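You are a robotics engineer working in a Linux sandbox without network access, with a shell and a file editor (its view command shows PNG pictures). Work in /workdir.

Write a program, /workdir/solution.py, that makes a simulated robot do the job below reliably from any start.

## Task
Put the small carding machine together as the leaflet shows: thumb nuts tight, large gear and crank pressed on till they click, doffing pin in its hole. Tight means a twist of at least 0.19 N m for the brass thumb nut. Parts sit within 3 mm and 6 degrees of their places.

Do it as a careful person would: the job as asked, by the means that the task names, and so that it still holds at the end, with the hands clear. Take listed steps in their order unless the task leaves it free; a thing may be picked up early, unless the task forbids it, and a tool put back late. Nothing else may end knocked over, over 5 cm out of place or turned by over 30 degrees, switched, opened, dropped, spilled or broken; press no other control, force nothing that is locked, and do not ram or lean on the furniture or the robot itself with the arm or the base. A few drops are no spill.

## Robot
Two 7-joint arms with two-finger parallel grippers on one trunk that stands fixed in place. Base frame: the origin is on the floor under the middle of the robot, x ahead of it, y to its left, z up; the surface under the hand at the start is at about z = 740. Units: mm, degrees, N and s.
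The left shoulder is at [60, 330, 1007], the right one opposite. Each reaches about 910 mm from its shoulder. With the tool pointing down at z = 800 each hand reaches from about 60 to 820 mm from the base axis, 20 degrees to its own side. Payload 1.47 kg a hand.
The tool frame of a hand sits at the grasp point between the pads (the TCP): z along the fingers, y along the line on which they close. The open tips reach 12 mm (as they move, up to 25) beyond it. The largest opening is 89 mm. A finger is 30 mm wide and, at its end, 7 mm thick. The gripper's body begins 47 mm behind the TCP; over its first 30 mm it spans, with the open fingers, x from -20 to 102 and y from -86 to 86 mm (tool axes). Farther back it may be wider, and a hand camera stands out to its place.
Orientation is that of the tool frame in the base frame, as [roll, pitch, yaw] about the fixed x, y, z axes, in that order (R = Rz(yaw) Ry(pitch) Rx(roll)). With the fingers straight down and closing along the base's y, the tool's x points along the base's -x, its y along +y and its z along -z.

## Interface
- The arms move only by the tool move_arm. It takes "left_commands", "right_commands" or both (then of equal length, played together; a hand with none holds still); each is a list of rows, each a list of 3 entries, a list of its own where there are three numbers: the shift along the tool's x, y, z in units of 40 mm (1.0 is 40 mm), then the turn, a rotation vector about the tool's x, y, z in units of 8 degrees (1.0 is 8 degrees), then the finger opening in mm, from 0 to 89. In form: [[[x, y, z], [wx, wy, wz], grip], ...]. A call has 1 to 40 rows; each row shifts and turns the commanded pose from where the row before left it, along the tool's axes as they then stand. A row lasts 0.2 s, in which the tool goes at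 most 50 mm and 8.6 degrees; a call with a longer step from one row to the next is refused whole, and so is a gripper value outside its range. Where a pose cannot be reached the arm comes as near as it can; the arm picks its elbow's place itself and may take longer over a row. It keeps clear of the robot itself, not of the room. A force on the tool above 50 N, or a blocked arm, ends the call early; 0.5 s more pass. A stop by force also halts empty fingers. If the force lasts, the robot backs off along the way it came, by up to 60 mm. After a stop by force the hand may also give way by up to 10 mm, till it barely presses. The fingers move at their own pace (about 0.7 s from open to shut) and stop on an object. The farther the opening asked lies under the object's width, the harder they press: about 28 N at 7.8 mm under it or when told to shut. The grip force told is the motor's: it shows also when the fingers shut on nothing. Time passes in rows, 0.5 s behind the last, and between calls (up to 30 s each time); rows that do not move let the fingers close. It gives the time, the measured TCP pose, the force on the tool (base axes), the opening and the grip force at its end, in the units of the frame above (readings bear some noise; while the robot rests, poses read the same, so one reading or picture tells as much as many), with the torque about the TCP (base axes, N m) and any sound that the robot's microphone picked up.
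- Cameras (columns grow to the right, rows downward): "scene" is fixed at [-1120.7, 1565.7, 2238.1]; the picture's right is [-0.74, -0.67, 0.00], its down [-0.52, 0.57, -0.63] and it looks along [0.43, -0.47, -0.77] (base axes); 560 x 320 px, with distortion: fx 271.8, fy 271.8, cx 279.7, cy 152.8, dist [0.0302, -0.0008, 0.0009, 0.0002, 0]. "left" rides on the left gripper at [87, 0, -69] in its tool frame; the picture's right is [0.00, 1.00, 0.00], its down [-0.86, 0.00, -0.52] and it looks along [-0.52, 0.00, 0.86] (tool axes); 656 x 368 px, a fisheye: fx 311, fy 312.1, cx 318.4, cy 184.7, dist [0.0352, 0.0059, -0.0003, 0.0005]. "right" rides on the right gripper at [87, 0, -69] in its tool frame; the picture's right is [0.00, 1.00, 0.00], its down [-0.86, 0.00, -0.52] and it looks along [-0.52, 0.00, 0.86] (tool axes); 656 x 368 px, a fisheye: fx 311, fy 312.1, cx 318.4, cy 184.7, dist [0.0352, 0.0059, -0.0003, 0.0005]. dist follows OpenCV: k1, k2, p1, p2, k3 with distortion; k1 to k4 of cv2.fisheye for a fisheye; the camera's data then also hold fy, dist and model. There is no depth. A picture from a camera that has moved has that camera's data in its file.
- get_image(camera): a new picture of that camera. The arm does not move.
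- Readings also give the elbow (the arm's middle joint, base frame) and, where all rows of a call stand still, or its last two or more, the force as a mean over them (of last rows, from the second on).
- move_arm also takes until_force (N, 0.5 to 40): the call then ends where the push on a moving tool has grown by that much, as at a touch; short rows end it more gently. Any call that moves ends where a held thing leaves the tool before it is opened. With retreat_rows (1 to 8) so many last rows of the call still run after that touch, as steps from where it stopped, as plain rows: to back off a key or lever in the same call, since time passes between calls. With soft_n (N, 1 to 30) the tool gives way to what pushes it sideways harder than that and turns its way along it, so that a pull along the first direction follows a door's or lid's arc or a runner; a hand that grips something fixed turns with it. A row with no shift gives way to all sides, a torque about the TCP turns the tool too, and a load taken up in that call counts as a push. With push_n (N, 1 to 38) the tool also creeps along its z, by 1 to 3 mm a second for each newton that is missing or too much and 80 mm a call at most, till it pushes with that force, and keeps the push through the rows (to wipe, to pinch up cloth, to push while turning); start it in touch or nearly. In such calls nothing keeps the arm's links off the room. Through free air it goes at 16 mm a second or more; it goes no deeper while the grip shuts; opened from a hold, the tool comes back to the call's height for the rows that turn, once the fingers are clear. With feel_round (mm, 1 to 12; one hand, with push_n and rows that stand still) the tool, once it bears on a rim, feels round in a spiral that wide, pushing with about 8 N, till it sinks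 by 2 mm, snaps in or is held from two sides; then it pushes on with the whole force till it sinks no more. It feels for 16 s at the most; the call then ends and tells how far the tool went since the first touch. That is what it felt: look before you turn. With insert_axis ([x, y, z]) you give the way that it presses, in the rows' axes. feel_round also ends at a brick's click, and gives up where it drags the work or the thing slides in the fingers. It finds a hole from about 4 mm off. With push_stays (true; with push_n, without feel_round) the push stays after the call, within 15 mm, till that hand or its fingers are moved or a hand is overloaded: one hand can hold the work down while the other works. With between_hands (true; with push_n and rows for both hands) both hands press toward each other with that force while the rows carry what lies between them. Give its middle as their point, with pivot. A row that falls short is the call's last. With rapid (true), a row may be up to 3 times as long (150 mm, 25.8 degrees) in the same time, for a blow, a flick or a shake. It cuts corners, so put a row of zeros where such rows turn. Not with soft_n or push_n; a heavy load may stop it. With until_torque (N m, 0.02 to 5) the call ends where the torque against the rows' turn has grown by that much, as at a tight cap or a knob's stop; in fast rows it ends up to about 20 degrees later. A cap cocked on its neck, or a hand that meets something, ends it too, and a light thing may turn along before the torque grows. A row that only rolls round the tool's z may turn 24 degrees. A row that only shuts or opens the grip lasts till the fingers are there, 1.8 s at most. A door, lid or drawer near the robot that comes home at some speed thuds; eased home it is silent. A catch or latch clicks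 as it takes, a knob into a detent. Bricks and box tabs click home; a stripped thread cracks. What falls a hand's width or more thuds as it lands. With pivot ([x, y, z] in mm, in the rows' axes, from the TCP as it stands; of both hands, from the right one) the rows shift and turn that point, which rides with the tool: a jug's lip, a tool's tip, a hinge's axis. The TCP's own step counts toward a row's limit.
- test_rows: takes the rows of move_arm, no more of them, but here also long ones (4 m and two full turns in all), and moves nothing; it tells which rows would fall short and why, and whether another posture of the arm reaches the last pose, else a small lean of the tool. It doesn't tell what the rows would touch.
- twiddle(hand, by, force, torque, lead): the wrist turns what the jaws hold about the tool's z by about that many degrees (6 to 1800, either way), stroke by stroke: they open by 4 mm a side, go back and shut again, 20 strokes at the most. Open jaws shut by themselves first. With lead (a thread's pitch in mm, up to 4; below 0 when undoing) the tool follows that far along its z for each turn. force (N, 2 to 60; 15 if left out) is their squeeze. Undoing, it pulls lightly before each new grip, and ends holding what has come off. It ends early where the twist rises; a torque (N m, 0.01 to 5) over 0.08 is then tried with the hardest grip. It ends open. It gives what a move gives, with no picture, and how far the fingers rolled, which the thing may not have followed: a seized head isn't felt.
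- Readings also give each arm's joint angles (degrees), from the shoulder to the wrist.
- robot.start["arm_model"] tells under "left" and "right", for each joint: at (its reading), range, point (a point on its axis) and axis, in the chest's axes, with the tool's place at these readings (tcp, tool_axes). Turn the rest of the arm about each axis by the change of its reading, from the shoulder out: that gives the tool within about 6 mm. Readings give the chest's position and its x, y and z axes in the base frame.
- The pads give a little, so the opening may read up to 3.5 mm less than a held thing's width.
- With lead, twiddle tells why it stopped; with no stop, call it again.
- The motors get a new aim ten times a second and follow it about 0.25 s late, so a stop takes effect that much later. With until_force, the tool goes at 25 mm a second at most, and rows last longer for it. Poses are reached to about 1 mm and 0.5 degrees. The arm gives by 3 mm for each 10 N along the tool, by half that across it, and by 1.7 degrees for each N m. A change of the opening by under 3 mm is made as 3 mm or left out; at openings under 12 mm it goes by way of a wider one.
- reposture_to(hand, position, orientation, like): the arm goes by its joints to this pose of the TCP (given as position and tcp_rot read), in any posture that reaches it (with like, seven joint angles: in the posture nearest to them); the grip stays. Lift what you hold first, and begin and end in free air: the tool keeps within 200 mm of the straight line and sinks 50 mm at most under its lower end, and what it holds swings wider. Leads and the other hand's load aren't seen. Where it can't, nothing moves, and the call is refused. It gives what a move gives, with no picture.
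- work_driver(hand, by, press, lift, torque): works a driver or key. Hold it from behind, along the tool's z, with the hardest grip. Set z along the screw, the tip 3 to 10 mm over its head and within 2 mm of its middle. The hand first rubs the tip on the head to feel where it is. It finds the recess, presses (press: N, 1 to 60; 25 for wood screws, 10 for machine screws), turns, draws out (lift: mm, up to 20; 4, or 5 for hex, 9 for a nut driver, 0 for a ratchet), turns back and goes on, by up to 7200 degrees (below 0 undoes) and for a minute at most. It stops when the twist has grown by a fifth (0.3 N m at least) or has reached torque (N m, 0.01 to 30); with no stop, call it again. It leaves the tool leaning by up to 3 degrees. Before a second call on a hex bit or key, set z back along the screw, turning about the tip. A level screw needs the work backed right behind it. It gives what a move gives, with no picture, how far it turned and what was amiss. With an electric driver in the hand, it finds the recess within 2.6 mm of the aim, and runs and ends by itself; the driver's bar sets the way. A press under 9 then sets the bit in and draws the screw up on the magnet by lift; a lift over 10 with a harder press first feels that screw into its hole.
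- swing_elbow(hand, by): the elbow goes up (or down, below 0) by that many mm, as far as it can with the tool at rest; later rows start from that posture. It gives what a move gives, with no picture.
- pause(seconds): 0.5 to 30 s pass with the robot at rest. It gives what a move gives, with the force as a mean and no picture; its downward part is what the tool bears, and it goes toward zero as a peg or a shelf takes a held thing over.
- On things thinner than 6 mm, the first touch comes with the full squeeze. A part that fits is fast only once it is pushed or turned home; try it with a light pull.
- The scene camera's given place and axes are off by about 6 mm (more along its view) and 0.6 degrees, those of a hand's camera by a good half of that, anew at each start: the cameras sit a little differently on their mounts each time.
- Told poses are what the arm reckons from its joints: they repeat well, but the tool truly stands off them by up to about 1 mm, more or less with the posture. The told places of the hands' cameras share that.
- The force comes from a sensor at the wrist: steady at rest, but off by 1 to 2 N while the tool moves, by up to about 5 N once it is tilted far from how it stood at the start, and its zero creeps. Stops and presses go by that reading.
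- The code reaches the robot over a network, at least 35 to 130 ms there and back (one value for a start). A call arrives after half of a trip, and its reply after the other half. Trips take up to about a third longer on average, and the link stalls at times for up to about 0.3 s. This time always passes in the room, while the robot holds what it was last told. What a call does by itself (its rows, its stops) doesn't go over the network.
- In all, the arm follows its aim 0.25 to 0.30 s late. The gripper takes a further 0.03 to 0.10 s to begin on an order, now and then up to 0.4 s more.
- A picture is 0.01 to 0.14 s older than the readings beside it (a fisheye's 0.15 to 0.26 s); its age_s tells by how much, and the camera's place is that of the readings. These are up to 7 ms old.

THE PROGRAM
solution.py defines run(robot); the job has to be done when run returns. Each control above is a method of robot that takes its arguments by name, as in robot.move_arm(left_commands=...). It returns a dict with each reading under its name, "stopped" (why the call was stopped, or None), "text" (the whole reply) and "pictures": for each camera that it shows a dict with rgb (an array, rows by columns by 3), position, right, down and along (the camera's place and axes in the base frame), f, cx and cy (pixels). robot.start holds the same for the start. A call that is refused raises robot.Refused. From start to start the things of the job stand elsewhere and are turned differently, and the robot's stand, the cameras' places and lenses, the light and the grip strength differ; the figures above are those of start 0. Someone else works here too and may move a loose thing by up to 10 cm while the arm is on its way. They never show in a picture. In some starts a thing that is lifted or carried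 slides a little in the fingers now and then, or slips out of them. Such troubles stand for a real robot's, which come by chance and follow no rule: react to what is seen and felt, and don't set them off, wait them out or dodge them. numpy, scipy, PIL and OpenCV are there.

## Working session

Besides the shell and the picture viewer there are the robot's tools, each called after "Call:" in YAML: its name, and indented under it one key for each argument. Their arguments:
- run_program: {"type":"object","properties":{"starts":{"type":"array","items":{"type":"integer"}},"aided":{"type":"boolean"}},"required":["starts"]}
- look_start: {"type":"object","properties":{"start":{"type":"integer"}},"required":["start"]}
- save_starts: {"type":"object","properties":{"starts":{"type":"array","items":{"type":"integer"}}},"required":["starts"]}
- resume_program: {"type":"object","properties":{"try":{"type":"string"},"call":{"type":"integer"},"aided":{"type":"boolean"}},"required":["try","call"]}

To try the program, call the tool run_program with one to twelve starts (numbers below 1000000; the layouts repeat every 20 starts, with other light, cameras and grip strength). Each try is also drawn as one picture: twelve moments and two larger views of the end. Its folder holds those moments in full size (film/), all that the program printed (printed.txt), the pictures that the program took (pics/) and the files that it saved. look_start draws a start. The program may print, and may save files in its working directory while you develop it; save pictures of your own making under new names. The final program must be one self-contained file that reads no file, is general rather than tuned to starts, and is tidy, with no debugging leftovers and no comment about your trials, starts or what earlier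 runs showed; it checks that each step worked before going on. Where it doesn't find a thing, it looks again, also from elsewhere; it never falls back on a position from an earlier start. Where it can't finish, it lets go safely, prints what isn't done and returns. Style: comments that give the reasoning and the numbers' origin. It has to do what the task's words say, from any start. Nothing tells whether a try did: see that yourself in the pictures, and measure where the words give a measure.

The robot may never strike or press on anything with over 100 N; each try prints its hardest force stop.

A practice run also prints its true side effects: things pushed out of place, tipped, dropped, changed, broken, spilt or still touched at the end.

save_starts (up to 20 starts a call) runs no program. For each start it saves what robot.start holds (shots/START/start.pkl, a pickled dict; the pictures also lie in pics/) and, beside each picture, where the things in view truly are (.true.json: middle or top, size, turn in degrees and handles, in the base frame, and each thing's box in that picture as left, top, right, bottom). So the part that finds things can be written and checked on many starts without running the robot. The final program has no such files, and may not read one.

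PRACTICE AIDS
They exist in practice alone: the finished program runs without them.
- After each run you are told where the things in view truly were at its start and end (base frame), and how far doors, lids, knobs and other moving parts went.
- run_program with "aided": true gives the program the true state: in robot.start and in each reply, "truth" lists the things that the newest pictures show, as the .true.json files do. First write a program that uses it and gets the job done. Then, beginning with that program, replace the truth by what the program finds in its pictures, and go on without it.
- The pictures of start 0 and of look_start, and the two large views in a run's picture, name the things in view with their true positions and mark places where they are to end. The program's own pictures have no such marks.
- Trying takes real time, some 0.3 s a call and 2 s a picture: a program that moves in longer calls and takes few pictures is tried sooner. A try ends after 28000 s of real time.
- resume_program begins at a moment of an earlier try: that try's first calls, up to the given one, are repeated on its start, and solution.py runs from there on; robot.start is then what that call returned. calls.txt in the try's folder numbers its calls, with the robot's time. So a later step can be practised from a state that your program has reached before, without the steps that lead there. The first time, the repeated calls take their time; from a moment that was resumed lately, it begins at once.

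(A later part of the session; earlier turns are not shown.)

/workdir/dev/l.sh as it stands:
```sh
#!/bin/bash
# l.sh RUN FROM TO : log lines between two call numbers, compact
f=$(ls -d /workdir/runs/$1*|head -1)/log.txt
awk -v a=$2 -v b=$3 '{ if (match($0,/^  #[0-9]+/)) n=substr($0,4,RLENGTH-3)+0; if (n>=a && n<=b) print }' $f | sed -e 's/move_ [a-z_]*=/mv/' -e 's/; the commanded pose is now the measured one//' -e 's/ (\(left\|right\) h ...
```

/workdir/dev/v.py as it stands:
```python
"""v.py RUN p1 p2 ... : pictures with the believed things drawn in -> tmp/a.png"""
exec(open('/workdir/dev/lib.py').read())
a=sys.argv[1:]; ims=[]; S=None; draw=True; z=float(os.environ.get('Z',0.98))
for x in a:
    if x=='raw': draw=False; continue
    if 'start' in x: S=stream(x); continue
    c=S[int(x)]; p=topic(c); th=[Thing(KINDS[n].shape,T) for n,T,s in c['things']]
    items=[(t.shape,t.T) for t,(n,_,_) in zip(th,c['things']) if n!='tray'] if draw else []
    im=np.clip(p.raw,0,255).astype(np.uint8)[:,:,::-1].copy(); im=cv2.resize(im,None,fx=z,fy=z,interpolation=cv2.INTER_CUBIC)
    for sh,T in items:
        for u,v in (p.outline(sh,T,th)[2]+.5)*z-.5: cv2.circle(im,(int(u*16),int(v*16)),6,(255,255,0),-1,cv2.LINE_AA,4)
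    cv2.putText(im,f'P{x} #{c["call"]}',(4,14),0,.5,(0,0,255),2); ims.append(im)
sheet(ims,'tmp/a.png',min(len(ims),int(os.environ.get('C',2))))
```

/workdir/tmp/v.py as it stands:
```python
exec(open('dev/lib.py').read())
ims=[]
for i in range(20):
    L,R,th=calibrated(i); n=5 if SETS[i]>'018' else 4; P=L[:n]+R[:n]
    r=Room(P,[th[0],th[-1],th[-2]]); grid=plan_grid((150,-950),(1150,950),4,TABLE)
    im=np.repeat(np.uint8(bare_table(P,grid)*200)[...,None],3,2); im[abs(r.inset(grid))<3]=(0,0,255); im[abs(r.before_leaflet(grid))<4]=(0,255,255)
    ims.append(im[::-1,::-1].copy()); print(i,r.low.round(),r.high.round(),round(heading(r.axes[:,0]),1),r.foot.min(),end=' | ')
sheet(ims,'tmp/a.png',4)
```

```bash
cd /workdir && W=260 dev/l.sh 021_start80 212 330 1
```

```text
  #212 image left P63 None
confirm pan [0.3,0,-0.4,0.2,0.2,0.1] w 0.55
confirm pan [0.3,0,-0.6,0.3,0.2,0.1] w 0.56
== STEP 6 drum call 212 real 466 cpu 41
  #213 t401 l mv12 [299.5,378.4,1251.6] [-179.6,0.2,0.3] F [0.2,-0.2,0.3] M [0.02,0.02,-0.01] w 12.1 0.1 q [0,-32,-6,97,-4,115,-6] ely 335
  #214 t402 l mv2 [300.5,380.4,1249.5] [179.9,-0.2,-0.3] F [0,-0.1,0.4] M [0.01,-0.01,0] w 12.1 0.1 q [0,-32,-6,97,-4,114,-7] ely 336
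  #215 t407 r mv22 [488.4,63.7,949] [180,0.1,-42.2] F [-0.3,-0.2,0.1] M [0.04,-0.03,0] w 23.8 0.1 q [5,31,49,90,-24,71,100] ely -276
  #216 t408 r swing by=150 [488.3,63.8,949.1] [180,0.1,-42.2] F [-0.5,0,0.3] M [0.01,-0.07,0.01] w 23.8 0 q [28,23,18,90,-8,68,90] ely -240 right hand out of reach,approached as far as the arm can: row 1
  #217 image right P64 None
  #218 t414 r mv23 [488.5,63.2,949.5] [-180,-0.1,127.3] F [-0.5,-0.1,0.6] M [0.01,-0.07,0.01] w 23.8 0 q [9,28,43,90,-20,70,-72] ely -269
  #219 t415 r swing by=150 [488,63.6,949.1] [-180,-0.1,127.2] F [-0.2,-0.2,0.5] M [0.03,-0.03,0.01] w 23.8 0.1 q [15,26,34,90,-15,68,-75] ely -258 right hand out of reach,approached as far as the arm can: row 1
  #220 image right P65 None
frame right True <[489.2,62.5,740] hx-0.1 z[0,-0,1]> by [-0,-0.8,0,0,-0,-0.1] w 0.71
  #221 t419 r mv16 [556.5,-403.8,954.7] [180,0.2,26.4] F [-0.7,0.2,-0.1] M [-0.03,-0.1,0] w 23.8 0 q [-16,7,7,111,-1,63,-34] ely -347
  #222 image right P66 None
  #223 t422 r mv10 [555.5,-403.1,954.5] [179.9,-0.2,-43.2] F [-0.5,0,-0.1] M [-0.01,-0.07,0.01] w 23.8 0 q [-12,6,4,111,-1,62,35] ely -344
  #224 image right P67 None
refit drum True <[570.7,-401.3,799.3] hx-80 z[-0.985,-0.173,0]> by [0.5,-0.2,0.2,0,-0.2,0.4] w 0.47 [0.4,0.49]
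  #225 t426 r mv17 [457.8,-366.6,824] [114.6,-5.2,20.9] F [-1.5,0.1,-0.8] M [-0.15,-0.15,0.18] w 19.5 0.1 q [8,14,16,144,-82,71,72] ely -298
  #226 image right P68 None
refit drum True <[570.6,-401.4,799.6] hx-80 z[-0.985,-0.174,0]> by [-0.1,-0,0.3,-0,-0,0] w 0.48 [0.4,0.51,0.51]
  #227 t428 r mv3 [465.1,-385.7,815.2] [114.7,-5.1,20.9] F [-1.8,-0.2,-0.9] M [-0.15,-0.18,0.23] w 19.5 0 q [6,16,14,144,-85,70,74] ely -303
  #228 t430 r mv7 until_f=5 [473,-404.3,805.9] [114.2,-4.9,20.9] F [-1.4,0.2,-0.6] M [-0.13,-0.13,0.16] w 19.5 0.1 q [5,18,12,143,-89,69,74] ely -307
  #229 t431 r mv2 [472.9,-404.2,805.9] [114.2,-4.9,20.9] F [-1.6,0.2,-0.6] M [-0.13,-0.16,0.18] w 8.2 28.2 q [5,18,12,143,-89,69,74] ely -307
  #230 t432 r mv6 [472.6,-404.8,841] [114.5,-4.8,20.9] F [-1.6,-0.2,-4.8] M [-0.14,0.25,0.2] w 8.2 28.6 q [4,11,13,145,-86,68,69] ely -310
fetched drum right final True tilt 65.59 goal <[549.2,62.4,818] hx-0.1 z[-0.002,-1,-0]>
  #231 t440 r mv30 [535.9,-34.4,908.4] [114.2,-4.9,100.9] F [0,1.5,-5.1] M [-0.43,-0.05,-0.17] w 8.2 28.1 q [14,8,23,135,-137,35,65] ely -289
  #232 image right P69 None
hold drum [-3.13,-0.26,0.88] [-0.05,-4.89,0] agree [0.2,0.48] frame 0.54
  #233 t441 r mv4 [533.5,-32.9,891.5] [114.2,-6.8,105.2] F [0.3,1.4,-5.2] M [-0.42,-0.08,-0.14] w 8.2 27.8 q [13,10,23,135,-148,34,74] ely -288
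     rel [-0.3,0.2,65.7,-0.3,0,-0]
  #234 t444 r mv35 until_f=8 [533.6,-33.9,877.1] [113.5,-7.8,105.1] F [0.1,-0.6,-3.2] M [-0.28,-0.13,-0.2] w 8.2 27.9 q [13,12,23,136,-151,38,77] ely -286 STOP 11: touch
     rel [0.1,-0.7,53.3,0.9,-0.4,-0.2]
  #235 t445 r mv4 [534.5,-32.6,880.5] [114.5,-6.7,105.3] F [0.5,-1.2,-2.6] M [-0.26,-0.09,-0.19] w 8.2 28 q [13,12,23,135,-149,36,74] ely -287
     rel [0.4,0.5,54.4,-0.4,0.3,0.1]
  #236 t448 r mv30 until_f=8 [534.9,-36.2,863.3] [114.2,-7.1,105.2] F [-0.7,-0.1,-3.6] M [-0.19,-0.16,-0.11] w 8.2 28.3 q [13,14,23,136,-151,39,76] ely -284 STOP 11: touch
     rel [1.1,-3.1,38,0,0.1,-0]
  #237 t450 r mv5 [535.1,-35.5,865.6] [114.3,-6.6,105.1] F [-0.2,-4,-4.5] M [-0.5,-0.16,-0.04] w 8.2 28 q [13,14,23,135,-150,38,76] ely -284
     rel [1.4,-2.5,39.4,-0.5,0.1,-0.1]
  #238 t451 r mv4 [535.8,-35.6,866] [114,-7.1,105.3] F [-0.5,-7.5,-2.4] M [-0.51,-0.1,-0.08] w 8.2 28.1 q [13,14,23,136,-151,39,76] ely -284
     rel [1.9,-2.5,40.8,0.1,-0.1,0]
  #239 t453 r mv23 until_f=8 [537.1,-36.4,861.5] [113.4,-7.9,104.9] F [-1.1,0.5,-4.1] M [-0.25,-0.13,-0.13] w 8.2 28.3 q [13,15,23,136,-152,40,78] ely -284 STOP 6: touch
     rel [4,-3.3,38,1,-0.4,-0.5]
  #240 t454 r mv6 [535.7,-35.5,864] [113.8,-7,104.8] F [0.2,-4.3,-3.2] M [-0.41,-0.17,-0.26] w 8.2 27.9 q [13,14,23,136,-151,39,76] ely -284
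     rel [2.7,-2.5,38.8,0,-0.3,-0.5]
  #241 t456 r mv4 [534.4,-35.1,865] [114.2,-6.8,104.9] F [0.9,-7.7,-2.3] M [-0.49,-0.15,-0.34] w 8.2 28.1 q [13,14,23,136,-150,39,76] ely -284
     rel [1.1,-2.1,39.2,-0.3,0,-0.3]
  #242 t457 r mv22 until_f=8 [533.4,-36,862] [113.8,-7.4,105] F [-0.6,0.9,-3.3] M [-0.34,-0.01,-0.14] w 8.2 27.3 q [13,14,23,136,-152,40,77] ely -284 STOP 5: touch
     rel [0,-2.9,37.4,0.4,-0.2,-0.3]
  #243 t459 r mv4 [533.7,-35.2,864.6] [114,-6.9,105] F [-0.4,-2.8,-4.5] M [-0.47,-0.14,-0.04] w 8.2 28.3 q [13,14,23,136,-150,39,76] ely -284
     rel [0.3,-2.2,39.1,-0.1,-0.1,-0.3]
  #244 t460 r mv3 [534,-35.2,864.9] [114.2,-7.1,105] F [-0.4,-4.2,-3.7] M [-0.55,-0.12,-0.16] w 8.2 27.6 q [13,14,23,136,-151,39,76] ely -284
     rel [0.5,-2.1,39.6,0,0.1,-0.2]
  #245 t462 r mv22 until_f=8 [534.5,-36,861.8] [113.5,-7.8,105.4] F [-0.2,1.5,-4.2] M [-0.32,-0.07,-0.15] w 8.2 28 q [12,14,23,136,-153,40,78] ely -284 STOP 5: touch
     rel [0.5,-2.8,38,0.9,-0.4,0.1]
  #246 t463 r mv4 [533.3,-35.2,864.4] [114.3,-6.9,105.2] F [0.1,-0.8,-4.4] M [-0.44,-0.12,-0.17] w 8.2 27.5 q [13,14,23,136,-151,39,76] ely -284
     rel [-0.6,-2.1,38.7,-0.2,0.2,-0]
  #247 t464 r mv22 until_f=8 [534.2,-35.9,862.3] [113.6,-7.6,105.3] F [-0.1,-1.4,-3.2] M [-0.33,-0.09,-0.14] w 8.2 27.9 q [12,14,23,136,-152,40,78] ely -284 STOP 5: touch
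     rel [0.4,-2.7,38.2,0.7,-0.3,-0]
  #248 t466 r mv4 [534.2,-34.9,865.4] [114.6,-6.6,105.1] F [-0.8,-5.2,-2.3] M [-0.31,-0.11,0.01] w 8.2 27.9 q [13,14,23,135,-150,38,75] ely -284
     rel [0.4,-1.9,39,-0.6,0.4,-0.1]
  #249 t468 r mv22 until_f=8 [535.2,-35.4,862.6] [113.9,-7.3,104.9] F [-0.2,0.3,-3.2] M [-0.31,-0.05,-0.16] w 8.2 27.5 q [12,14,23,136,-151,40,76] ely -284 STOP 6: touch
     rel [2,-2.3,37.8,0.3,-0.1,-0.4]
  #250 t469 r mv4 [536.4,-34.8,865] [114,-7,105.3] F [-0.1,-2,-4.3] M [-0.43,-0.13,-0.1] w 8.2 28.4 q [12,14,23,135,-151,39,76] ely -284
     rel [2.5,-1.7,39.7,-0,-0.1,0]
  #251 t471 r mv22 until_f=8 [536.9,-35.7,862.7] [113.8,-7.7,105.2] F [0.1,-1.6,-2.5] M [-0.22,-0.1,-0.12] w 7.4 28 q [12,15,23,136,-152,39,77] ely -284 STOP 5: touch
     rel [3.2,-2.5,38.6,0.7,-0.1,-0.1]
  #252 t472 r mv5 [536.4,-34.5,866.1] [114.4,-6.4,104.9] F [0.1,-7.3,-1.2] M [-0.26,-0.16,-0.15] w 8.2 27.4 q [13,14,23,135,-150,38,75] ely -284
     rel [3,-1.6,39.6,-0.7,0.1,-0.3]
  #253 t473 r mv3 [536.7,-34.7,865.3] [113.9,-6.7,105.1] F [-0.1,-11.5,-0.5] M [-0.32,-0.19,-0.16] w 8.2 27.9 q [13,14,23,135,-151,39,76] ely -284
     rel [3.1,-1.7,39.6,-0.3,-0.3,-0.2]
  #254 t475 r mv22 until_f=8 [536.7,-34.9,862.2] [113.4,-7.3,104.7] F [-1.3,0.1,-4.4] M [-0.28,-0.14,-0.19] w 7.4 27.9 q [12,15,24,136,-151,41,76] ely -283 STOP 6: touch
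     rel [3.9,-1.9,37.7,0.4,-0.6,-0.6]
  #255 t477 r mv5 [537,-34.1,865] [113.8,-6.8,104.9] F [1.1,-2.8,-4.5] M [-0.47,-0.16,-0.22] w 8.2 28.1 q [13,14,23,135,-150,39,75] ely -284
     rel [3.8,-1.1,39.5,-0.2,-0.4,-0.4]
  #256 t478 r mv4 [535.6,-34,865.6] [114.3,-7.1,104.9] F [0.6,-7.2,-3.7] M [-0.53,-0.21,-0.23] w 8.2 27.8 q [12,14,24,135,-150,38,76] ely -284
     rel [2.2,-1,40.2,-0,0.2,-0.3]
  #257 t480 r mv22 until_f=8 [536.3,-34.9,860.9] [113.7,-8,105] F [-0.5,1.2,-4.2] M [-0.35,-0.05,-0.14] w 7.4 28 q [12,15,24,136,-152,40,78] ely -284 STOP 6: touch
     rel [2.9,-1.7,37.3,1,-0.1,-0.3]
  #258 t481 r mv5 [534.7,-34.2,863.4] [114,-7.2,104.6] F [0.9,-3.2,-3.4] M [-0.35,-0.17,-0.23] w 8.2 27.7 q [13,14,24,136,-150,40,76] ely -284
     rel [1.9,-1.2,38.4,0.2,-0.1,-0.7]
  #259 t483 r mv4 [533.8,-34,864.3] [114.2,-6.8,105.1] F [1,-6.9,-2.4] M [-0.43,-0.16,-0.3] w 8.2 27.6 q [12,14,24,136,-150,39,76] ely -284
     rel [0.1,-1,38.5,-0.3,0,-0.1]
  #260 t484 r mv22 until_f=8 [533.3,-34.5,861.4] [113.7,-7.5,105.2] F [-1.2,1,-3.6] M [-0.29,-0.12,-0.23] w 8.2 27.7 q [12,14,24,136,-152,40,77] ely -284 STOP 5: touch
     rel [-0.4,-1.3,37,0.5,-0.3,-0.1]
  #261 t486 r mv4 [533.4,-33.7,864.4] [114.1,-6.8,105.1] F [1,-2.2,-4.3] M [-0.42,-0.15,-0.18] w 8.2 27.8 q [12,14,24,136,-150,39,76] ely -284
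     rel [-0.2,-0.7,38.7,-0.2,-0.1,-0.2]
  #262 t487 r mv3 [532.9,-33.6,864.6] [114.1,-6.7,104.9] F [0.6,-4.9,-3.7] M [-0.47,-0.18,-0.23] w 8.2 27.4 q [13,14,24,136,-150,39,75] ely -284
     rel [-0.4,-0.6,38.7,-0.3,-0.1,-0.4]
  #263 t488 r mv22 until_f=8 [532.6,-34.5,860.6] [113.8,-7.8,105.1] F [-0.6,0.7,-4] M [-0.34,-0.07,-0.17] w 8.2 28.1 q [12,14,24,136,-152,40,78] ely -284 STOP 5: touch
     rel [-1,-1.3,36.6,0.8,-0.1,-0.2]
  #264 t491 r mv4 [532.4,-34,863.5] [114,-7.1,105.4] F [0.3,-1.7,-4.7] M [-0.45,-0.13,-0.15] w 8.2 27.9 q [12,14,24,136,-151,39,76] ely -284
     rel [-1.7,-0.8,38.3,0.1,-0.1,0.1]
  #265 t492 r mv21 until_f=8 [532,-34.9,860.5] [113.9,-7.7,105.3] F [-0.7,-2.2,-3] M [-0.28,-0.14,-0.09] w 7.4 27.6 q [12,14,24,136,-152,40,78] ely -284 STOP 5: touch
     rel [-1.9,-1.7,36.3,0.7,-0,0]
  #266 t494 r mv4 [532.4,-33.9,863.1] [114.1,-6.7,105.4] F [-0.8,-3.7,-3.1] M [-0.34,-0.13,-0.03] w 7.4 27.9 q [12,14,24,136,-151,39,76] ely -284
     rel [-1.7,-0.8,37.2,-0.3,-0.1,0.1]
  #267 t495 r mv21 until_f=8 [532.4,-34.3,861.3] [113.9,-7.2,105.2] F [-1,-4,-2.2] M [-0.21,-0.16,-0.06] w 7.4 27.6 q [12,14,24,136,-151,40,77] ely -284 STOP 6: touch
     rel [-1.3,-1.2,36.3,0.2,-0.2,-0.1]
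  #268 t497 r mv4 [532.8,-33.8,863.4] [114.5,-6.6,105.2] F [-0.4,-2,-3.5] M [-0.34,-0.09,-0.06] w 7.4 27.8 q [12,14,24,136,-150,39,75] ely -284
     rel [-1.1,-0.8,37.1,-0.5,0.3,-0]
  #269 t498 r mv21 until_f=8 [533.4,-34.2,861.9] [114.2,-7.1,105.2] F [-0.7,-2.3,-1.8] M [-0.27,-0.1,-0.16] w 7.4 27.5 q [12,14,24,136,-151,39,76] ely -284 STOP 5: touch
     rel [-0.4,-1.1,36.6,0,0.1,-0]
  #270 t500 r mv4 [534.3,-33.6,863.8] [114.4,-6.5,105.2] F [0.4,1.2,-5] M [-0.4,-0.11,-0.12] w 7.4 27.9 q [12,14,24,136,-150,39,75] ely -284
     rel [0.4,-0.6,37.4,-0.6,0.1,-0]
  #271 t501 r mv22 until_f=8 [534.2,-34.3,861.6] [113.7,-7.1,105.2] F [0.5,1.5,-3.2] M [-0.17,-0.16,-0.2] w 7.4 28 q [12,15,24,136,-151,40,76] ely -284 STOP 6: touch
     rel [0.5,-1.2,36.6,0.2,-0.4,-0.1]
  #272 t503 r mv4 [536,-34.1,863.9] [114.4,-6.7,105.4] F [0.1,1.1,-4.7] M [-0.37,-0.11,-0.11] w 7.4 28.4 q [12,14,24,135,-151,38,75] ely -285
     rel [1.8,-1,37.8,-0.4,0.2,0.2]
  #273 t504 r mv22 until_f=8 [534.8,-34.4,861.3] [114,-7.4,105.2] F [0.4,0.8,-2.8] M [-0.11,-0.13,-0.15] w 7.4 27.4 q [12,15,24,136,-152,40,77] ely -284 STOP 5: touch
     rel [1,-1.3,36.6,0.4,-0,-0.1]
  #274 t507 r mv10 [535.7,-33.5,910.2] [114.7,-6.8,105.2] F [0.1,1.2,-4.9] M [-0.4,-0.1,-0.12] w 7.4 27.9 q [11,7,24,134,-146,31,72] ely -293
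  #275 image right P70 None
!! Trying again,as the drum has shifted in the fingers.
  #276 t509 r mv9 until_f=15 [535.9,-33,950] [114.7,-6.8,105.2] F [0.2,1.6,-4.9] M [-0.43,-0.1,-0.18] w 7.4 27.8 q [10,2,23,133,-142,24,68] ely -299
  #277 t525 r mv20 until_f=8 [474.5,-403,950.7] [114.2,-7.1,25.8] F [-1.7,-0.1,-4.6] M [-0.18,0.23,0.21] w 7.4 27.8 q [0,-12,16,150,-81,61,51] ely -315
  #278 t532 r mv32 until_f=8 [475.3,-404.1,803.9] [113.5,-7.3,25.2] F [-1,-0.6,-4.2] M [-0.25,0.16,0.11] w 7.4 27.9 q [1,18,16,146,-96,69,79] ely -314 STOP 32: touch
  #279 t534 r mv2 [475.5,-405,803.7] [113.3,-7.3,25.2] F [-1.4,-0.1,1.4] M [-0.19,-0.15,0.21] w 13.7 1.4 q [1,18,16,146,-96,69,79] ely -314
  #280 t536 r mv5 [455.1,-369,820.5] [113.4,-7.3,25.3] F [-1.3,-0.1,-1.1] M [-0.17,-0.16,0.16] w 13.3 0 q [4,14,20,148,-88,71,77] ely -303
  #281 t539 r mv13 [490.5,62.8,952.6] [-179.9,0.1,-42.6] F [-0.5,0,0] M [-0.01,-0.06,0] w 13.3 0.2 q [15,26,34,90,-15,69,95] ely -258
  #282 t540 r mv2 [489.7,63,949] [-179.9,0.1,-42.6] F [-1,0.4,0.1] M [-0.07,-0.14,0] w 13.3 0 q [15,26,34,90,-15,68,95] ely -258
  #283 t542 r swing by=150 [489.8,62.8,949] [-179.9,0.1,-42.6] F [-0.7,0.1,0.1] M [-0.02,-0.1,0] w 13.3 0.1 q [28,23,17,90,-7,67,90] ely -239 right hand out of reach,approached as far as the arm can: row 1
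  #284 image right P71 None
  #285 t547 r mv23 [489.4,61.9,949.3] [180,0,127.4] F [-0.8,0.1,-0.5] M [-0.03,-0.1,0.01] w 13.3 0 q [9,28,42,90,-20,70,-73] ely -268
  #286 t548 r swing by=150 [489.8,62.8,949.7] [180,-0.1,127.4] F [-0.7,0.2,-0.1] M [-0.03,-0.1,0] w 13.3 0 q [17,26,32,90,-14,68,-76] ely -256 right hand out of reach,approached as far as the arm can: row 1
  #287 image right P72 None
frame right True <[489.2,62.5,740] hx-0.1 z[0,-0,1]> by [0,0,-0,0,-0,0] w 0.69
  #288 t552 r mv14 [557.4,-406.3,953.2] [179.8,0.3,26.4] F [-0.4,0.2,-0.2] M [-0.03,-0.05,0.01] w 13.3 0 q [-13,7,5,111,-1,62,-34] ely -346
  #289 image right P73 None
  #290 t555 r mv10 [558,-404.7,952.6] [-180,0,-43.5] F [-0.4,0.4,-0.1] M [-0.07,-0.06,0] w 13.3 0.1 q [-9,7,1,111,0,62,35] ely -344
  #291 image right P74 None
refit drum True <[575.4,-402.2,799.6] hx-80.4 z[-0.986,-0.166,0]> by [3.3,0.7,2.3,-0.1,0.4,-0.2] w 0.47 [0.41,0.41]
  #292 t560 r mv17 [462.6,-366.5,823.7] [114.1,-5.2,20.4] F [-1.8,0.3,-1.1] M [-0.2,-0.18,0.2] w 19.1 0 q [11,16,13,143,-81,72,72] ely -294
  #293 image right P75 None
refit drum True <[575.2,-402.8,799.6] hx-80.7 z[-0.987,-0.161,0]> by [-0.2,-0.7,-0.1,0,0,-0.3] w 0.45 [0.37,0.54,0.45]
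  #294 t561 r mv3 [470.2,-385.8,814.8] [114.1,-5.1,20.4] F [-1.6,0,-0.6] M [-0.12,-0.14,0.19] w 19.1 0 q [9,17,11,142,-85,70,73] ely -298
  #295 t563 r mv7 until_f=5 [478,-404.5,806.2] [113.9,-4.8,20.1] F [-2,-0.1,-0.6] M [-0.12,-0.16,0.25] w 19.1 0.1 q [8,19,10,142,-88,69,74] ely -302
  #296 t564 r mv2 [477.9,-404.5,806.1] [113.9,-4.8,20.1] F [-2.2,-0.2,-0.7] M [-0.12,-0.19,0.26] w 7.4 28.4 q [8,19,10,142,-88,69,74] ely -302
  #297 t566 r mv6 [478,-404.5,840.7] [114,-4.5,20.2] F [-1.7,0.5,-4.8] M [-0.17,0.24,0.19] w 8.2 28.3 q [7,12,10,143,-85,68,68] ely -306
fetched drum right final True tilt 66.08 goal <[549.2,62.4,818] hx-0.1 z[-0.002,-1,-0]>
  #298 t573 r mv31 [535.9,-34.3,909.6] [113.9,-5,100.6] F [0.2,1.1,-4.5] M [-0.43,0.02,-0.11] w 7.4 27.7 q [17,8,20,135,-137,35,66] ely -287
  #299 image right P76 None
hold drum [-0.95,-0.31,-0.3] [-0.07,-0.31,0.04] agree [0.35,0.53] frame 0.58
  #300 t576 r mv5 [534.9,-31.9,892] [115,-5.3,100.9] F [-0.3,1.4,-4.8] M [-0.43,-0.05,-0.16] w 7.4 28 q [17,10,20,134,-138,36,67] ely -283
     rel [-0.1,1,67.2,0.1,0.5,-0.1]
  #301 t583 r mv36 until_f=7.7 [534.6,-33.6,824.2] [114.4,-5.3,101] F [-0.2,0.7,0.4] M [-0.25,-0.04,-0.1] w 7.4 27.7 q [18,21,20,135,-145,47,73] ely -266
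     rel [-0.4,-0.7,-0.3,0.2,-0.1,-0.1]
  #302 t585 r mv2 [534.5,-33.7,824.3] [114.4,-5.3,101] F [0.5,1.5,-0.5] M [-0.06,-0.04,-0.16] w 13.3 0 q [18,21,20,135,-145,46,73] ely -266
  #303 t587 r mv5 [494.8,-42.8,841.4] [114.6,-4.8,101] F [0.4,1.2,-0.4] M [-0.04,-0.03,-0.13] w 13.3 0.1 q [19,13,22,142,-141,46,74] ely -275
  #304 t590 r mv13 [548.7,48,967.6] [180,-0.3,73] F [-0.4,0.1,0.6] M [-0.01,-0.06,-0.01] w 13.3 0.2 q [17,32,29,76,-16,75,-27] ely -248
  #305 image right P77 None
  #306 t593 r mv10 [548.7,48,966.2] [179.8,0.1,2.5] F [-0.5,0.1,0.1] M [-0.01,-0.06,0] w 13.3 0.1 q [26,31,17,76,-9,74,40] ely -232
  #307 image right P78 None
confirm drum [-0.3,0.1,0.3,0.2,0,-0.2] w 0.34
confirm drum [-0.6,0.3,0.6,0.5,0,-0.2] w 0.36
== STEP 7 roller call 307 real 704 cpu 47
  #308 t596 r mv9 [542.7,-279.9,882.7] [179.9,0,-28.8] F [-0.5,0.3,0.8] M [-0.05,-0.06,0] w 13.3 0.1 q [3,9,3,121,-1,50,35] ely -322
  #309 image right P79 None
  #310 t599 r mv10 [541.7,-279.4,882.8] [179.8,0,40.9] F [-0.5,0.4,0.2] M [-0.05,-0.07,0] w 13.3 0 q [-1,9,8,121,-2,50,-34] ely -325
  #311 image right P80 None
refit roller True <[547.9,-278.6,766.2] hx-80.5 z[-0.986,-0.164,0.024]> by [-0.7,-0.5,-1,-0.2,1,-0.8] w 0.45 [0.44,0.44]
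  #312 t601 r mv6 [462.3,-308.7,826.9] [-164.8,1.1,9.6] F [0.3,0.8,0.4] M [-0.11,0.04,0.02] w 19.1 0 q [-7,4,4,138,20,45,-28] ely -335
  #313 image right P81 None
refit roller True <[547.8,-278.6,766.2] hx-80.5 z[-0.986,-0.165,0.022]> by [-0,0.1,0.1,-0,-0.1,0] w 0.42 [0.44,0.44,0.31]
  #314 t602 r mv3 [460.1,-303,804.6] [-165.1,1.3,9.4] F [0,0.6,0.3] M [-0.09,0,0] w 19.1 0.2 q [-7,7,5,139,21,41,-28] ely -336
  #315 t604 r mv7 until_f=5 [458.9,-297.1,783.3] [-165.1,1.3,9.4] F [0,0.4,0.3] M [-0.07,0.01,0] w 19.1 0 q [-6,10,5,139,23,37,-29] ely -336
  #316 t606 r mv2 [459.6,-297.4,783.3] [-165.1,1.2,9.6] F [-1.1,0.1,2.7] M [-0.01,-0.16,0.05] w 8.2 27.8 q [-6,10,6,139,23,37,-29] ely -336
  #317 t608 r mv6 [459.4,-298.1,818.1] [-165.1,1.6,9.4] F [-0.3,0.5,-1.5] M [-0.11,0.1,-0.01] w 7.4 28 q [-6,5,5,138,21,43,-26] ely -334
fetched roller right final True tilt 14.98 goal <[470.2,62.6,818] hx-0.1 z[-0.002,-1,-0]>
  #318 t613 r mv20 [473.6,-28.3,887.7] [-165.1,-0.2,90] F [-0.9,0.6,-1.1] M [-0.25,-0.17,0] w 7.4 27.7 q [14,23,22,100,0,70,-55] ely -272
  #319 image right P82 None
hold roller [-2.3,0.04,0.58] [0,-6.02,0.17] agree [0.25,0.46] frame 0.69
  #320 t615 r mv5 [474.2,-28,870.1] [-165.3,-5.8,88.5] F [-0.7,0.2,-1.4] M [-0.19,-0.11,-0.03] w 7.4 27.8 q [11,22,22,106,5,63,-59] ely -280
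     rel [0.2,0.4,36.3,-0.1,-0.4,-0]
  #321 t620 r mv20 until_f=5.9 [474.1,-29.1,833.3] [-164.9,-5.7,88.5] F [0,-0.3,0.6] M [-0.2,-0.07,0.03] w 7.4 27.8 q [12,26,22,107,4,58,-60] ely -276 STOP 20: touch
     rel [-0.1,-0.7,-0.6,-0.2,0,0]
  #322 t621 r mv2 [474,-29.1,833.3] [-164.9,-5.7,88.5] F [-0.5,0.2,0.7] M [-0.04,-0.09,-0.02] w 13.3 0.1 q [12,26,22,107,4,58,-60] ely -276
  #323 t622 r mv5 [485.7,-33.2,876.5] [-164.9,-5.7,88.5] F [-0.2,-0.1,0.6] M [0.01,-0.05,-0.03] w 13.3 0.1 q [11,24,22,102,5,65,-60] ely -281
  #324 t624 r mv4 [470.1,55.3,953.2] [-179.9,-0.1,78.3] F [-0.5,0,0.2] M [-0.01,-0.07,0] w 13.3 0.1 q [25,20,21,96,-8,66,-30] ely -252
  #325 image right P83 None
  #326 t627 r mv10 [469.8,55.6,953.2] [179.8,-0.1,8.2] F [-0.8,-0.2,0.6] M [0.02,-0.12,0] w 13.3 0 q [33,19,12,96,-5,66,38] ely -243
  #327 image right P84 None
confirm roller [0.1,-0.1,-0.4,-0.2,0,-0.2] w 0.3
confirm roller [0.2,0.3,-1.9,-2.8,0,-1.8] w 0.33
== STEP 8 rail call 327 real 737 cpu 49
  #328 t631 r mv14 [300.6,-380.8,1249.5] [-179.8,-0.2,0.2] F [-0.8,0,0.4] M [0,-0.11,0] w 13.3 0 q [17,-34,-14,97,-8,116,1] ely -377
  #329 t636 l mv21 [489.3,62.3,949.9] [180,-0.1,52.9] F [0.1,-0.4,0.7] M [0.04,0.01,0.01] w 12.1 0.2 q [1,9,32,110,-6,62,89] ely 300
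  #330 t637 l swing by=150 [489.2,62.7,950] [179.9,-0.1,52.9] F [0,-0.3,0.7] M [0.04,0,0.02] w 12.1 0 q [1,9,32,111,-6,62,89] ely 300 left hand out of reach,approached as far as the arm can: row 1
```

```bash
cd /workdir && cat dev/lib.py | head -80; python3 dev/v.py 021_start80 69 70 76 82
```

```text
import glob,pickle,sys,os
os.chdir('/workdir')
_src=''.join(open(f).read() for f in sorted(glob.glob('/workdir/src/*.py')))
exec(compile(_src,'all','exec'))
def overlay(pic,items,crop=None,zoom=3,others=(),size=None):
    im=np.clip(pic.rgb,0,255).astype(np.uint8)[:,:,::-1]; pts=[]
    for sh,T in items: pts.append(pic.outline(sh,T,others)[2])
    allp=np.concatenate(pts)
    if crop is None:
        c=pic.project(apply(items[0][1],items[0][0].middle)) if not len(allp) else (allp.min(0)+allp.max(0))/2
        h=30 if not len(allp) else (allp.max(0)-allp.min(0)).max()/2+8
        crop=(c[0]-h,c[1]-h,2*h,2*h)
    if size: zoom=size/crop[2]
    M=np.array([[zoom,0,-crop[0]*zoom],[0,zoom,-crop[1]*zoom]],float)
    im=cv2.warpAffine(im,M,(int(round(crop[2]*zoom)),int(round(crop[3]*zoom))),flags=cv2.INTER_CUBIC)
    for k,p in enumerate(pts):
        for u,v in (p-crop[:2])*zoom: cv2.circle(im,(int(u*16),int(v*16)),12,[(255,255,0),(255,0,255),(0,255,0)][k%3],-1,cv2.LINE_AA,4)
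    return im
def sheet(ims,name,cols=4):
    h=max(i.shape[0] for i in ims); w=max(i.shape[1] for i in ims); rows=-(-len(ims)//cols)
    out=np.zeros((rows*h,cols*w,3),np.uint8)
    for k,i in enumerate(ims): out[k//cols*h:k//cols*h+i.shape[0],k%cols*w:k%cols*w+i.shape[1]]=i
    cv2.imwrite(name,out)
def survey(path,mounts=None):
    return [Picture(c,pose(*c['tcp']),c['width'],np.eye(4) if mounts is None else mounts[c['hand']]) for c in pickle.load(open(path,'rb'))]
def dimfit(make,dims,Ts,pics,sig,mount=None,reaches=(8,6,4,3,3,2,2,1.5,1.5),others=(),dsig=3):
    """joint fit of named dims, poses of several instances (in own frame, prior sig) and maybe the mount"""
    names=list(dims); d0=np.array([dims[n] for n in names],float); nd=len(names); x=np.zeros(nd+6*len(Ts)+6)
    prior=np.concatenate([np.full(nd,float(dsig)),np.tile(sig,len(Ts)),[20,20,20,3,3,3] if mount is not None else np.full(6,1e-6)]).astype(float)
    M0=[inverse(p.told)@p.camera for p in pics] if mount is None else [mount]*len(pics)
    mk=lambda v: make(**dict(zip(names,v)))
    for reach in reaches:
        sh=mk(d0+x[:nd]); shs=[mk(d0+x[:nd]+1e-4*np.eye(nd)[k]) for k in range(nd)]; H=np.diag(1/prior**2); g=-x/prior**2; res=[]
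        for p,m in zip(pics,M0):
            p.remount(m@nudge(x[-6:]))
            for i,T0 in enumerate(Ts):
                o=nd+6*i; T=T0@nudge(x[o:o+6]); rows,P,uv,n=p.outline(sh,T,others)
                if not len(P): continue
                off,st=p.find_edges(uv,n,reach); J=np.zeros((len(P),len(x))); e=apply(inverse(T),p.eye)
                f=lambda q:((q-uv)*n).sum(1)/1e-4
                for k in range(nd):
                    E=shs[k].outline(e)
                    if len(E)==len(sh.outline(e)): J[:,k]=f(p.project(apply(T,E[rows,:3])))
                for k in range(6):
                    dx=1e-4*np.eye(6)[k]
                    J[:,o+k]=f(p.project(apply(T0@nudge(x[o:o+6]+dx),P))); J[:,k-6]=f(p.project(apply(T,P),p.told@m@nudge(x[-6:]+dx)))
                w=np.minimum(st/15,1)**2/(1+(off/(reach/3))**2)/0.5**2
                H+=J.T@(J*w[:,None]); g+=J.T@(w*off); res.append(off[st>10])
        x+=np.linalg.solve(H,g)
    for p,m in zip(pics,M0): p.remount(m@nudge(x[-6:]))
    sd=np.sqrt(np.diag(np.linalg.inv(H)))
    print(' '.join(f'{n}={v:.1f}'+('?' if s>0.3 else '') for n,v,s in zip(names,d0+x[:nd],sd)),'| med',np.round(np.median(abs(np.concatenate(res))),2))
    Ts=[T@nudge(x[nd+6*i:nd+6*i+6]) for i,T in enumerate(Ts)]
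    for T in Ts: print('   ',np.round(T[:3,3],1),np.round(heading(T[:3,0]),1),np.round(angle_between(T[:3,2],Z),1))
    if mount is not None: mount=mount@nudge(x[-6:]); print('mount',np.round(mount[:3,3],2),np.round(rotation_vector(mount),2))
    return dict(zip(names,d0+x[:nd])),Ts,mount
def ortho(p,T,x0,x1,y0,y1,res,grid=10):
    xx,yy=np.meshgrid(np.arange(x0,x1,res),np.arange(y1,y0,-res))
    im=np.clip(p.sample(p.project(apply(T,np.stack([xx,yy,xx*0],-1)))),0,255).astype(np.uint8)[:,:,::-1].copy()
    for x in range(int(np.ceil(x0/grid))*grid,x1,grid):
        u=int(round((x-x0)/res)); cv2.line(im,(u,0),(u,8),(255,255,0),1)
        if x%(2*grid)==0: cv2.putText(im,str(x),(u-8,20),0,0.35,(255,255,0),1)
    for y in range(int(np.ceil(y0/grid))*grid,y1,grid):
        v=int(round((y1-y)/res)); cv2.line(im,(0,v),(8,v),(255,255,0),1)
        if y%(2*grid)==0: cv2.putText(im,str(y),(10,v+4),0,0.35,(255,255,0),1)
    return im
def stream(run):
    d=glob.glob(f'/workdir/runs/{run}*')[0]; f=open(d+'/pics.stream','rb'); out=[]
    while True:
        try: c=pickle.load(f)
        except EOFError: break
        out.append(c)
    return out
NOM=pose((87,0,-69),Rotation.from_euler('xyz',(-31.13,0,90),degrees=True).as_matrix())
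def newmount(m): return NOM@m if m[0,3]<50 else m
def topic(c,mount=None):
    c=dict(c); c['rgb']=cv2.imdecode(c['rgb'],1); p=Picture(c,pose(*c['tcp']),c['width'],newmount(c['mount'] if mount is None else mount),c.get('tint')); p.raw=c['rgb']; p.things=c.get('things'); p.side=c['hand']; return p
np.set_printoptions(suppress=True,precision=2,linewidth=200)
SETS=['017_start%d'%n for n in (20,21,22,23,24)]+['019_start45']+['017_start26','017_start27','019_start48','017_start29']+['018_start%d'%n for n in range(30,40)]
def dataset(i):
```

View /workdir/tmp/a.png

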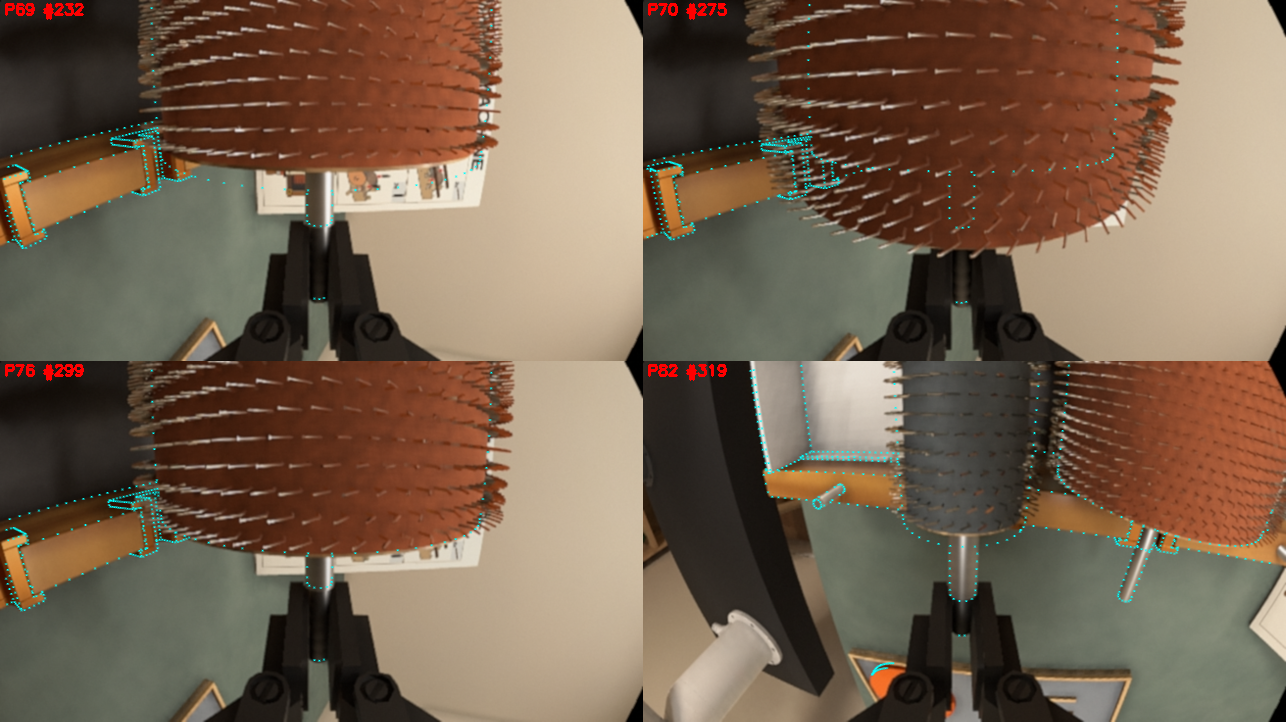

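```bash
cd /workdir && for r in 021_start80 021_start83 021_start94; do echo $r; grep -E '^hold|^!!|^confirm' runs/$r/log.txt | cut -c1-140; done
```

```text
021_start80
hold block [-0.48,-0.11,-0.18] [0.04,-0.02,-0.01] agree [0.38,0.51] frame 0.61
confirm block [-0.0,-0.3,-0.8,-0.1,-0.0,0.0] w 0.53
confirm block [0.1,-0.0,-1.8,0.5,-0.5,-0.3] w 0.58
hold block [-1.79,0.03,1.63] [-0.19,-1.01,0.1] agree [0.48,0.56] frame 0.66
confirm block [0.1,-0.1,-0.3,-0.0,0.0,-0.1] w 0.47
confirm block [0.5,-0.0,-0.8,0.1,1.6,0.2] w 0.48
hold block [-0.18,-0.1,-0.02] [-0.01,0.09,-0.01] agree [0.49,0.53] frame 0.74
confirm block [0.1,-0.1,-0.4,0.1,0.0,0.4] w 0.55
confirm block [0.2,0.1,-1.5,0.6,0.3,0.3] w 0.58
!! Trying again,as the block is not where it was.
hold block [-1.87,-0.12,1.63] [0.09,-2.14,-0.14] agree [0.45,0.58] frame 0.7
confirm block [-0.2,0.2,-0.9,0.2,0.0,-0.0] w 0.47
confirm block [0.3,0.3,-1.5,0.2,0.1,0.0] w 0.5
hold pan [0.67,-0.03,-0.27] [-0.09,-0.02,-0.16] agree [0.42,0.67] frame 0.58
confirm pan [0.3,0.0,-0.4,0.2,0.2,0.1] w 0.55
confirm pan [0.3,0.0,-0.6,0.3,0.2,0.1] w 0.56
hold drum [-3.13,-0.26,0.88] [-0.05,-4.89,0.0] agree [0.2,0.48] frame 0.54
!! Trying again,as the drum has shifted in the fingers.
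hold drum [-0.95,-0.31,-0.3] [-0.07,-0.31,0.04] agree [0.35,0.53] frame 0.58
confirm drum [-0.3,0.1,0.3,0.2,0.0,-0.2] w 0.34
confirm drum [-0.6,0.3,0.6,0.5,0.0,-0.2] w 0.36
hold roller [-2.3,0.04,0.58] [0.0,-6.02,0.17] agree [0.25,0.46] frame 0.69
confirm roller [0.1,-0.1,-0.4,-0.2,0.0,-0.2] w 0.3
confirm roller [0.2,0.3,-1.9,-2.8,0.0,-1.8] w 0.33
hold rail [-0.35,-0.09,-0.15] [0.0,-0.32,-0.17] agree [0.51,0.72] frame 0.79
confirm rail [0.2,-0.2,-1.5,0.0,0.0,0.2] w 0.69
confirm rail [0.0,-0.1,-2.1,-0.1,0.2,0.3] w 0.72
hold rail [-0.09,-0.14,0.05] [-0.0,-0.11,-0.06] agree [0.63,0.7] frame 0.38
confirm rail [-0.9,-0.9,-0.8,-0.1,0.1,0.3] w 0.72
confirm rail [-1.0,-1.0,-1.1,-0.6,0.1,0.3] w 0.73
hold nut [1.02,-0.1,-1.76] [-0.04,2.62,0.0] agree [0.46,0.67] frame 0.64
confirm nut [0.3,0.0,-0.0,0.2,-0.2,-0.0] w 0.5
confirm nut [1.4,1.4,-0.5,3.9,-3.9,-0.0] w 0.52
hold nut [0.27,-0.09,-0.6] [-0.06,2.68,0.0] agree [0.49,0.61] frame 0.47
confirm nut [0.3,0.2,-0.4,-0.2,-0.2,0.0] w 0.47
confirm nut [-0.1,-0.6,-1.2,-3.8,0.5,-0.0] w 0.49
hold nut [1.16,-0.12,-1.54] [0.01,2.54,0.0] agree [0.53,0.68] frame 0.54
confirm nut [0.1,0.1,-0.4,-0.2,-0.0,0.0] w 0.52
confirm nut [-0.1,-0.5,-0.7,-2.5,0.5,-0.0] w 0.53
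hold nut [0.46,-0.07,-1.43] [0.02,2.52,-0.0] agree [0.29,0.7] frame 0.32
confirm nut [0.1,-0.1,-0.5,-0.1,-0.1,-0.0] w 0.54
confirm nut [1.5,0.1,0.0,1.3,-5.1,-0.0] w 0.56
hold small gear [0.03,-0.04,-0.16] [-0.0,-0.09,0.0] agree [0.47,0.49] frame 0.45
confirm small gear [-0.0,-0.2,-0.6,-0.3,-0.0,-0.1] w 0.57
confirm small gear [0.0,-0.2,-1.0,-0.2,0.0,-0.2] w 0.59
hold large gear [0.32,0.07,-0.36] [0.05,0.0,-0.01] agree [0.49,0.6] frame 0.55
!! Trying again,as the right arm did not get through: out of reach.
!! Trying again,as no way was found to grip the large gear.
!! Trying again,as no way was found to grip the large gear.
!! STOPPED at step 15 no way was found to grip the large gear
021_start83
hold block [-0.03,-0.03,0.21] [-0.02,-0.25,0.04] agree [0.48,0.52] frame 0.67
confirm block [-0.1,-0.2,-0.5,0.4,-0.0,0.3] w 0.61
confirm block [-0.1,-0.2,-0.5,0.8,0.0,0.4] w 0.62
hold block [-0.17,-0.06,0.18] [0.01,-0.4,-0.01] agree [0.56,0.59] frame 0.63
confirm block [0.2,0.0,0.4,0.1,-0.3,-0.1] w 0.52
confirm block [0.5,0.0,0.0,0.0,0.9,0.1] w 0.54
hold block [-2.13,0.05,1.96] [0.08,-1.6,-0.1] agree [0.51,0.61] frame 0.69
confirm block [0.2,0.4,-0.2,0.6,-0.3,0.2] w 0.55
confirm block [0.3,0.8,-1.0,1.3,0.8,0.7] w 0.6
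hold block [-0.03,-0.08,-0.14] [-0.03,-0.19,-0.01] agree [0.51,0.53] frame 0.69
confirm block [0.3,0.1,0.2,0.3,-0.1,0.2] w 0.52
confirm block [0.4,0.5,-0.7,0.9,0.1,0.2] w 0.53
!! Trying again,as the pan is not where it was.
hold pan [0.03,0.02,-0.11] [-0.03,0.24,-0.06] agree [0.65,0.69] frame 0.59
confirm pan [0.7,0.0,-0.1,0.1,-0.1,0.1] w 0.63
confirm pan [0.8,0.0,-0.1,0.3,-0.1,0.0] w 0.64
hold drum [-0.42,-0.35,-1.62] [0.06,-0.87,-0.6] agree [0.38,0.58] frame 0.52
confirm drum [0.0,0.2,0.1,-0.1,-0.0,-0.2] w 0.47
confirm drum [0.1,0.3,0.0,0.0,-0.0,-0.3] w 0.47
!! Trying again,as the right arm did not get through: stopped in row 17 (right hand): the held thing left the tool; the commanded pose is no
!! Trying again,as no way was found to grip the roller.
!! Trying again,as no way was found to grip the roller.
!! STOPPED at step 7 no way was found to grip the roller
021_start94
hold block [-0.21,-0.01,-0.03] [-0.04,0.02,0.05] agree [0.45,0.47] frame 0.67
confirm block [0.3,-0.1,-0.3,0.3,0.0,0.4] w 0.52
confirm block [0.3,0.2,-1.1,0.8,0.5,0.4] w 0.53
hold block [-0.17,0.02,-0.13] [-0.02,0.01,0.03] agree [0.43,0.45] frame 0.63
confirm block [0.1,-0.1,-0.8,0.0,-0.1,-0.3] w 0.47
confirm block [0.5,-0.0,-1.8,-0.0,-1.4,-0.5] w 0.51
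hold block [-0.52,0.03,-0.13] [-0.01,-0.03,0.01] agree [0.31,0.5] frame 0.62
confirm block [-0.3,-0.0,-0.8,0.2,0.2,0.4] w 0.51
confirm block [-0.5,0.7,-2.4,1.4,0.4,0.6] w 0.56
hold block [-0.33,-0.04,-0.2] [0.04,0.1,-0.0] agree [0.34,0.46] frame 0.69
confirm block [0.0,-0.2,-0.5,0.3,0.1,-0.1] w 0.47
confirm block [0.4,0.1,-1.3,0.8,-0.1,-0.5] w 0.51
hold pan [-0.44,-0.0,0.36] [-0.04,-0.02,-0.07] agree [0.54,0.65] frame 0.63
confirm pan [-0.2,-0.1,-0.2,0.3,0.1,-0.2] w 0.54
confirm pan [-0.3,-0.1,-0.3,0.6,0.1,-0.3] w 0.54
hold drum [-0.67,-0.28,-1.15] [-0.01,-0.4,-0.12] agree [0.38,0.57] frame 0.39
confirm drum [0.1,-0.2,0.2,0.4,0.0,-0.4] w 0.42
confirm drum [0.4,-0.4,0.3,0.2,-0.0,-0.7] w 0.46
hold roller [-0.91,0.03,0.12] [0.01,-3.41,-0.02] agree [0.2,0.49] frame 0.59
confirm roller [0.1,0.4,-0.4,0.1,-0.0,-0.4] w 0.3
confirm roller [0.1,1.4,-0.9,-0.2,0.0,-0.7] w 0.37
!! Trying again,as the left arm did not get through: stopped in row 6 (left hand): the held thing left the tool; the commanded pose is now t
!! Trying again,as the left arm did not get through: stopped in row 4 (left hand): the held thing left the tool; the commanded pose is now t
hold rail [-0.46,-0.11,-0.48] [0.01,-0.51,-0.12] agree [0.4,0.64] frame 0.66
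confirm rail [0.0,-0.1,-0.8,0.1,0.1,0.2] w 0.65
confirm rail [-0.0,0.1,-1.3,0.7,0.0,0.2] w 0.68
hold rail [-0.04,-0.09,-0.34] [0.0,-0.38,-0.06] agree [0.48,0.61] frame 0.49
confirm rail [-0.4,-0.1,-0.7,0.2,0.1,-0.2] w 0.61
confirm rail [-0.5,0.2,-0.9,1.6,0.1,-0.3] w 0.6
hold nut [0.81,-0.09,-2.33] [-0.02,2.83,-0.0] agree [0.29,0.64] frame 0.55
confirm nut [0.4,0.1,-0.0,0.1,-0.1,-0.0] w 0.46
confirm nut [1.7,0.9,0.6,3.3,-3.9,0.0] w 0.48
hold nut [0.01,-0.01,-0.27] [0.02,2.56,-0.0] agree [0.56,0.74] frame 0.54
confirm nut [0.3,-0.3,-0.1,-0.1,-0.1,-0.0] w 0.48
confirm nut [1.4,-0.8,0.2,-1.1,-3.6,-0.0] w 0.51
hold nut [1.04,-0.04,-0.97] [-0.08,2.01,0.0] agree [0.63,0.72] frame 0.38
confirm nut [-0.2,0.1,-0.2,-0.3,0.0,0.0] w 0.5
confirm nut [-0.9,-0.9,-0.2,-4.0,2.1,0.0] w 0.52
hold nut [0.83,0.07,-1.26] [-0.03,2.78,-0.0] agree [0.54,0.74] frame 0.45
confirm nut [-0.1,0.0,-0.3,0.1,0.0,-0.0] w 0.53
confirm nut [-1.1,0.4,-1.0,0.4,2.7,-0.0] w 0.54
hold small gear [0.27,0.03,-0.07] [-0.0,-0.13,0.0] agree [0.42,0.47] frame 0.62
confirm small gear [0.3,0.1,-0.0,-0.3,-0.0,-0.1] w 0.5
confirm small gear [0.6,0.1,0.4,-1.0,0.0,-0.1] w 0.5
hold large gear [0.83,0.16,-0.71] [-0.12,-0.21,0.02] agree [0.41,0.61] frame 0.41
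!! Trying again,as the right arm did not get through: out of reach.
!! Trying again,as no way was found to grip the large gear.
!! Trying again,as no way was found to grip the large gear.
!! STOPPED at step 15 no way was found to grip the large gear
```

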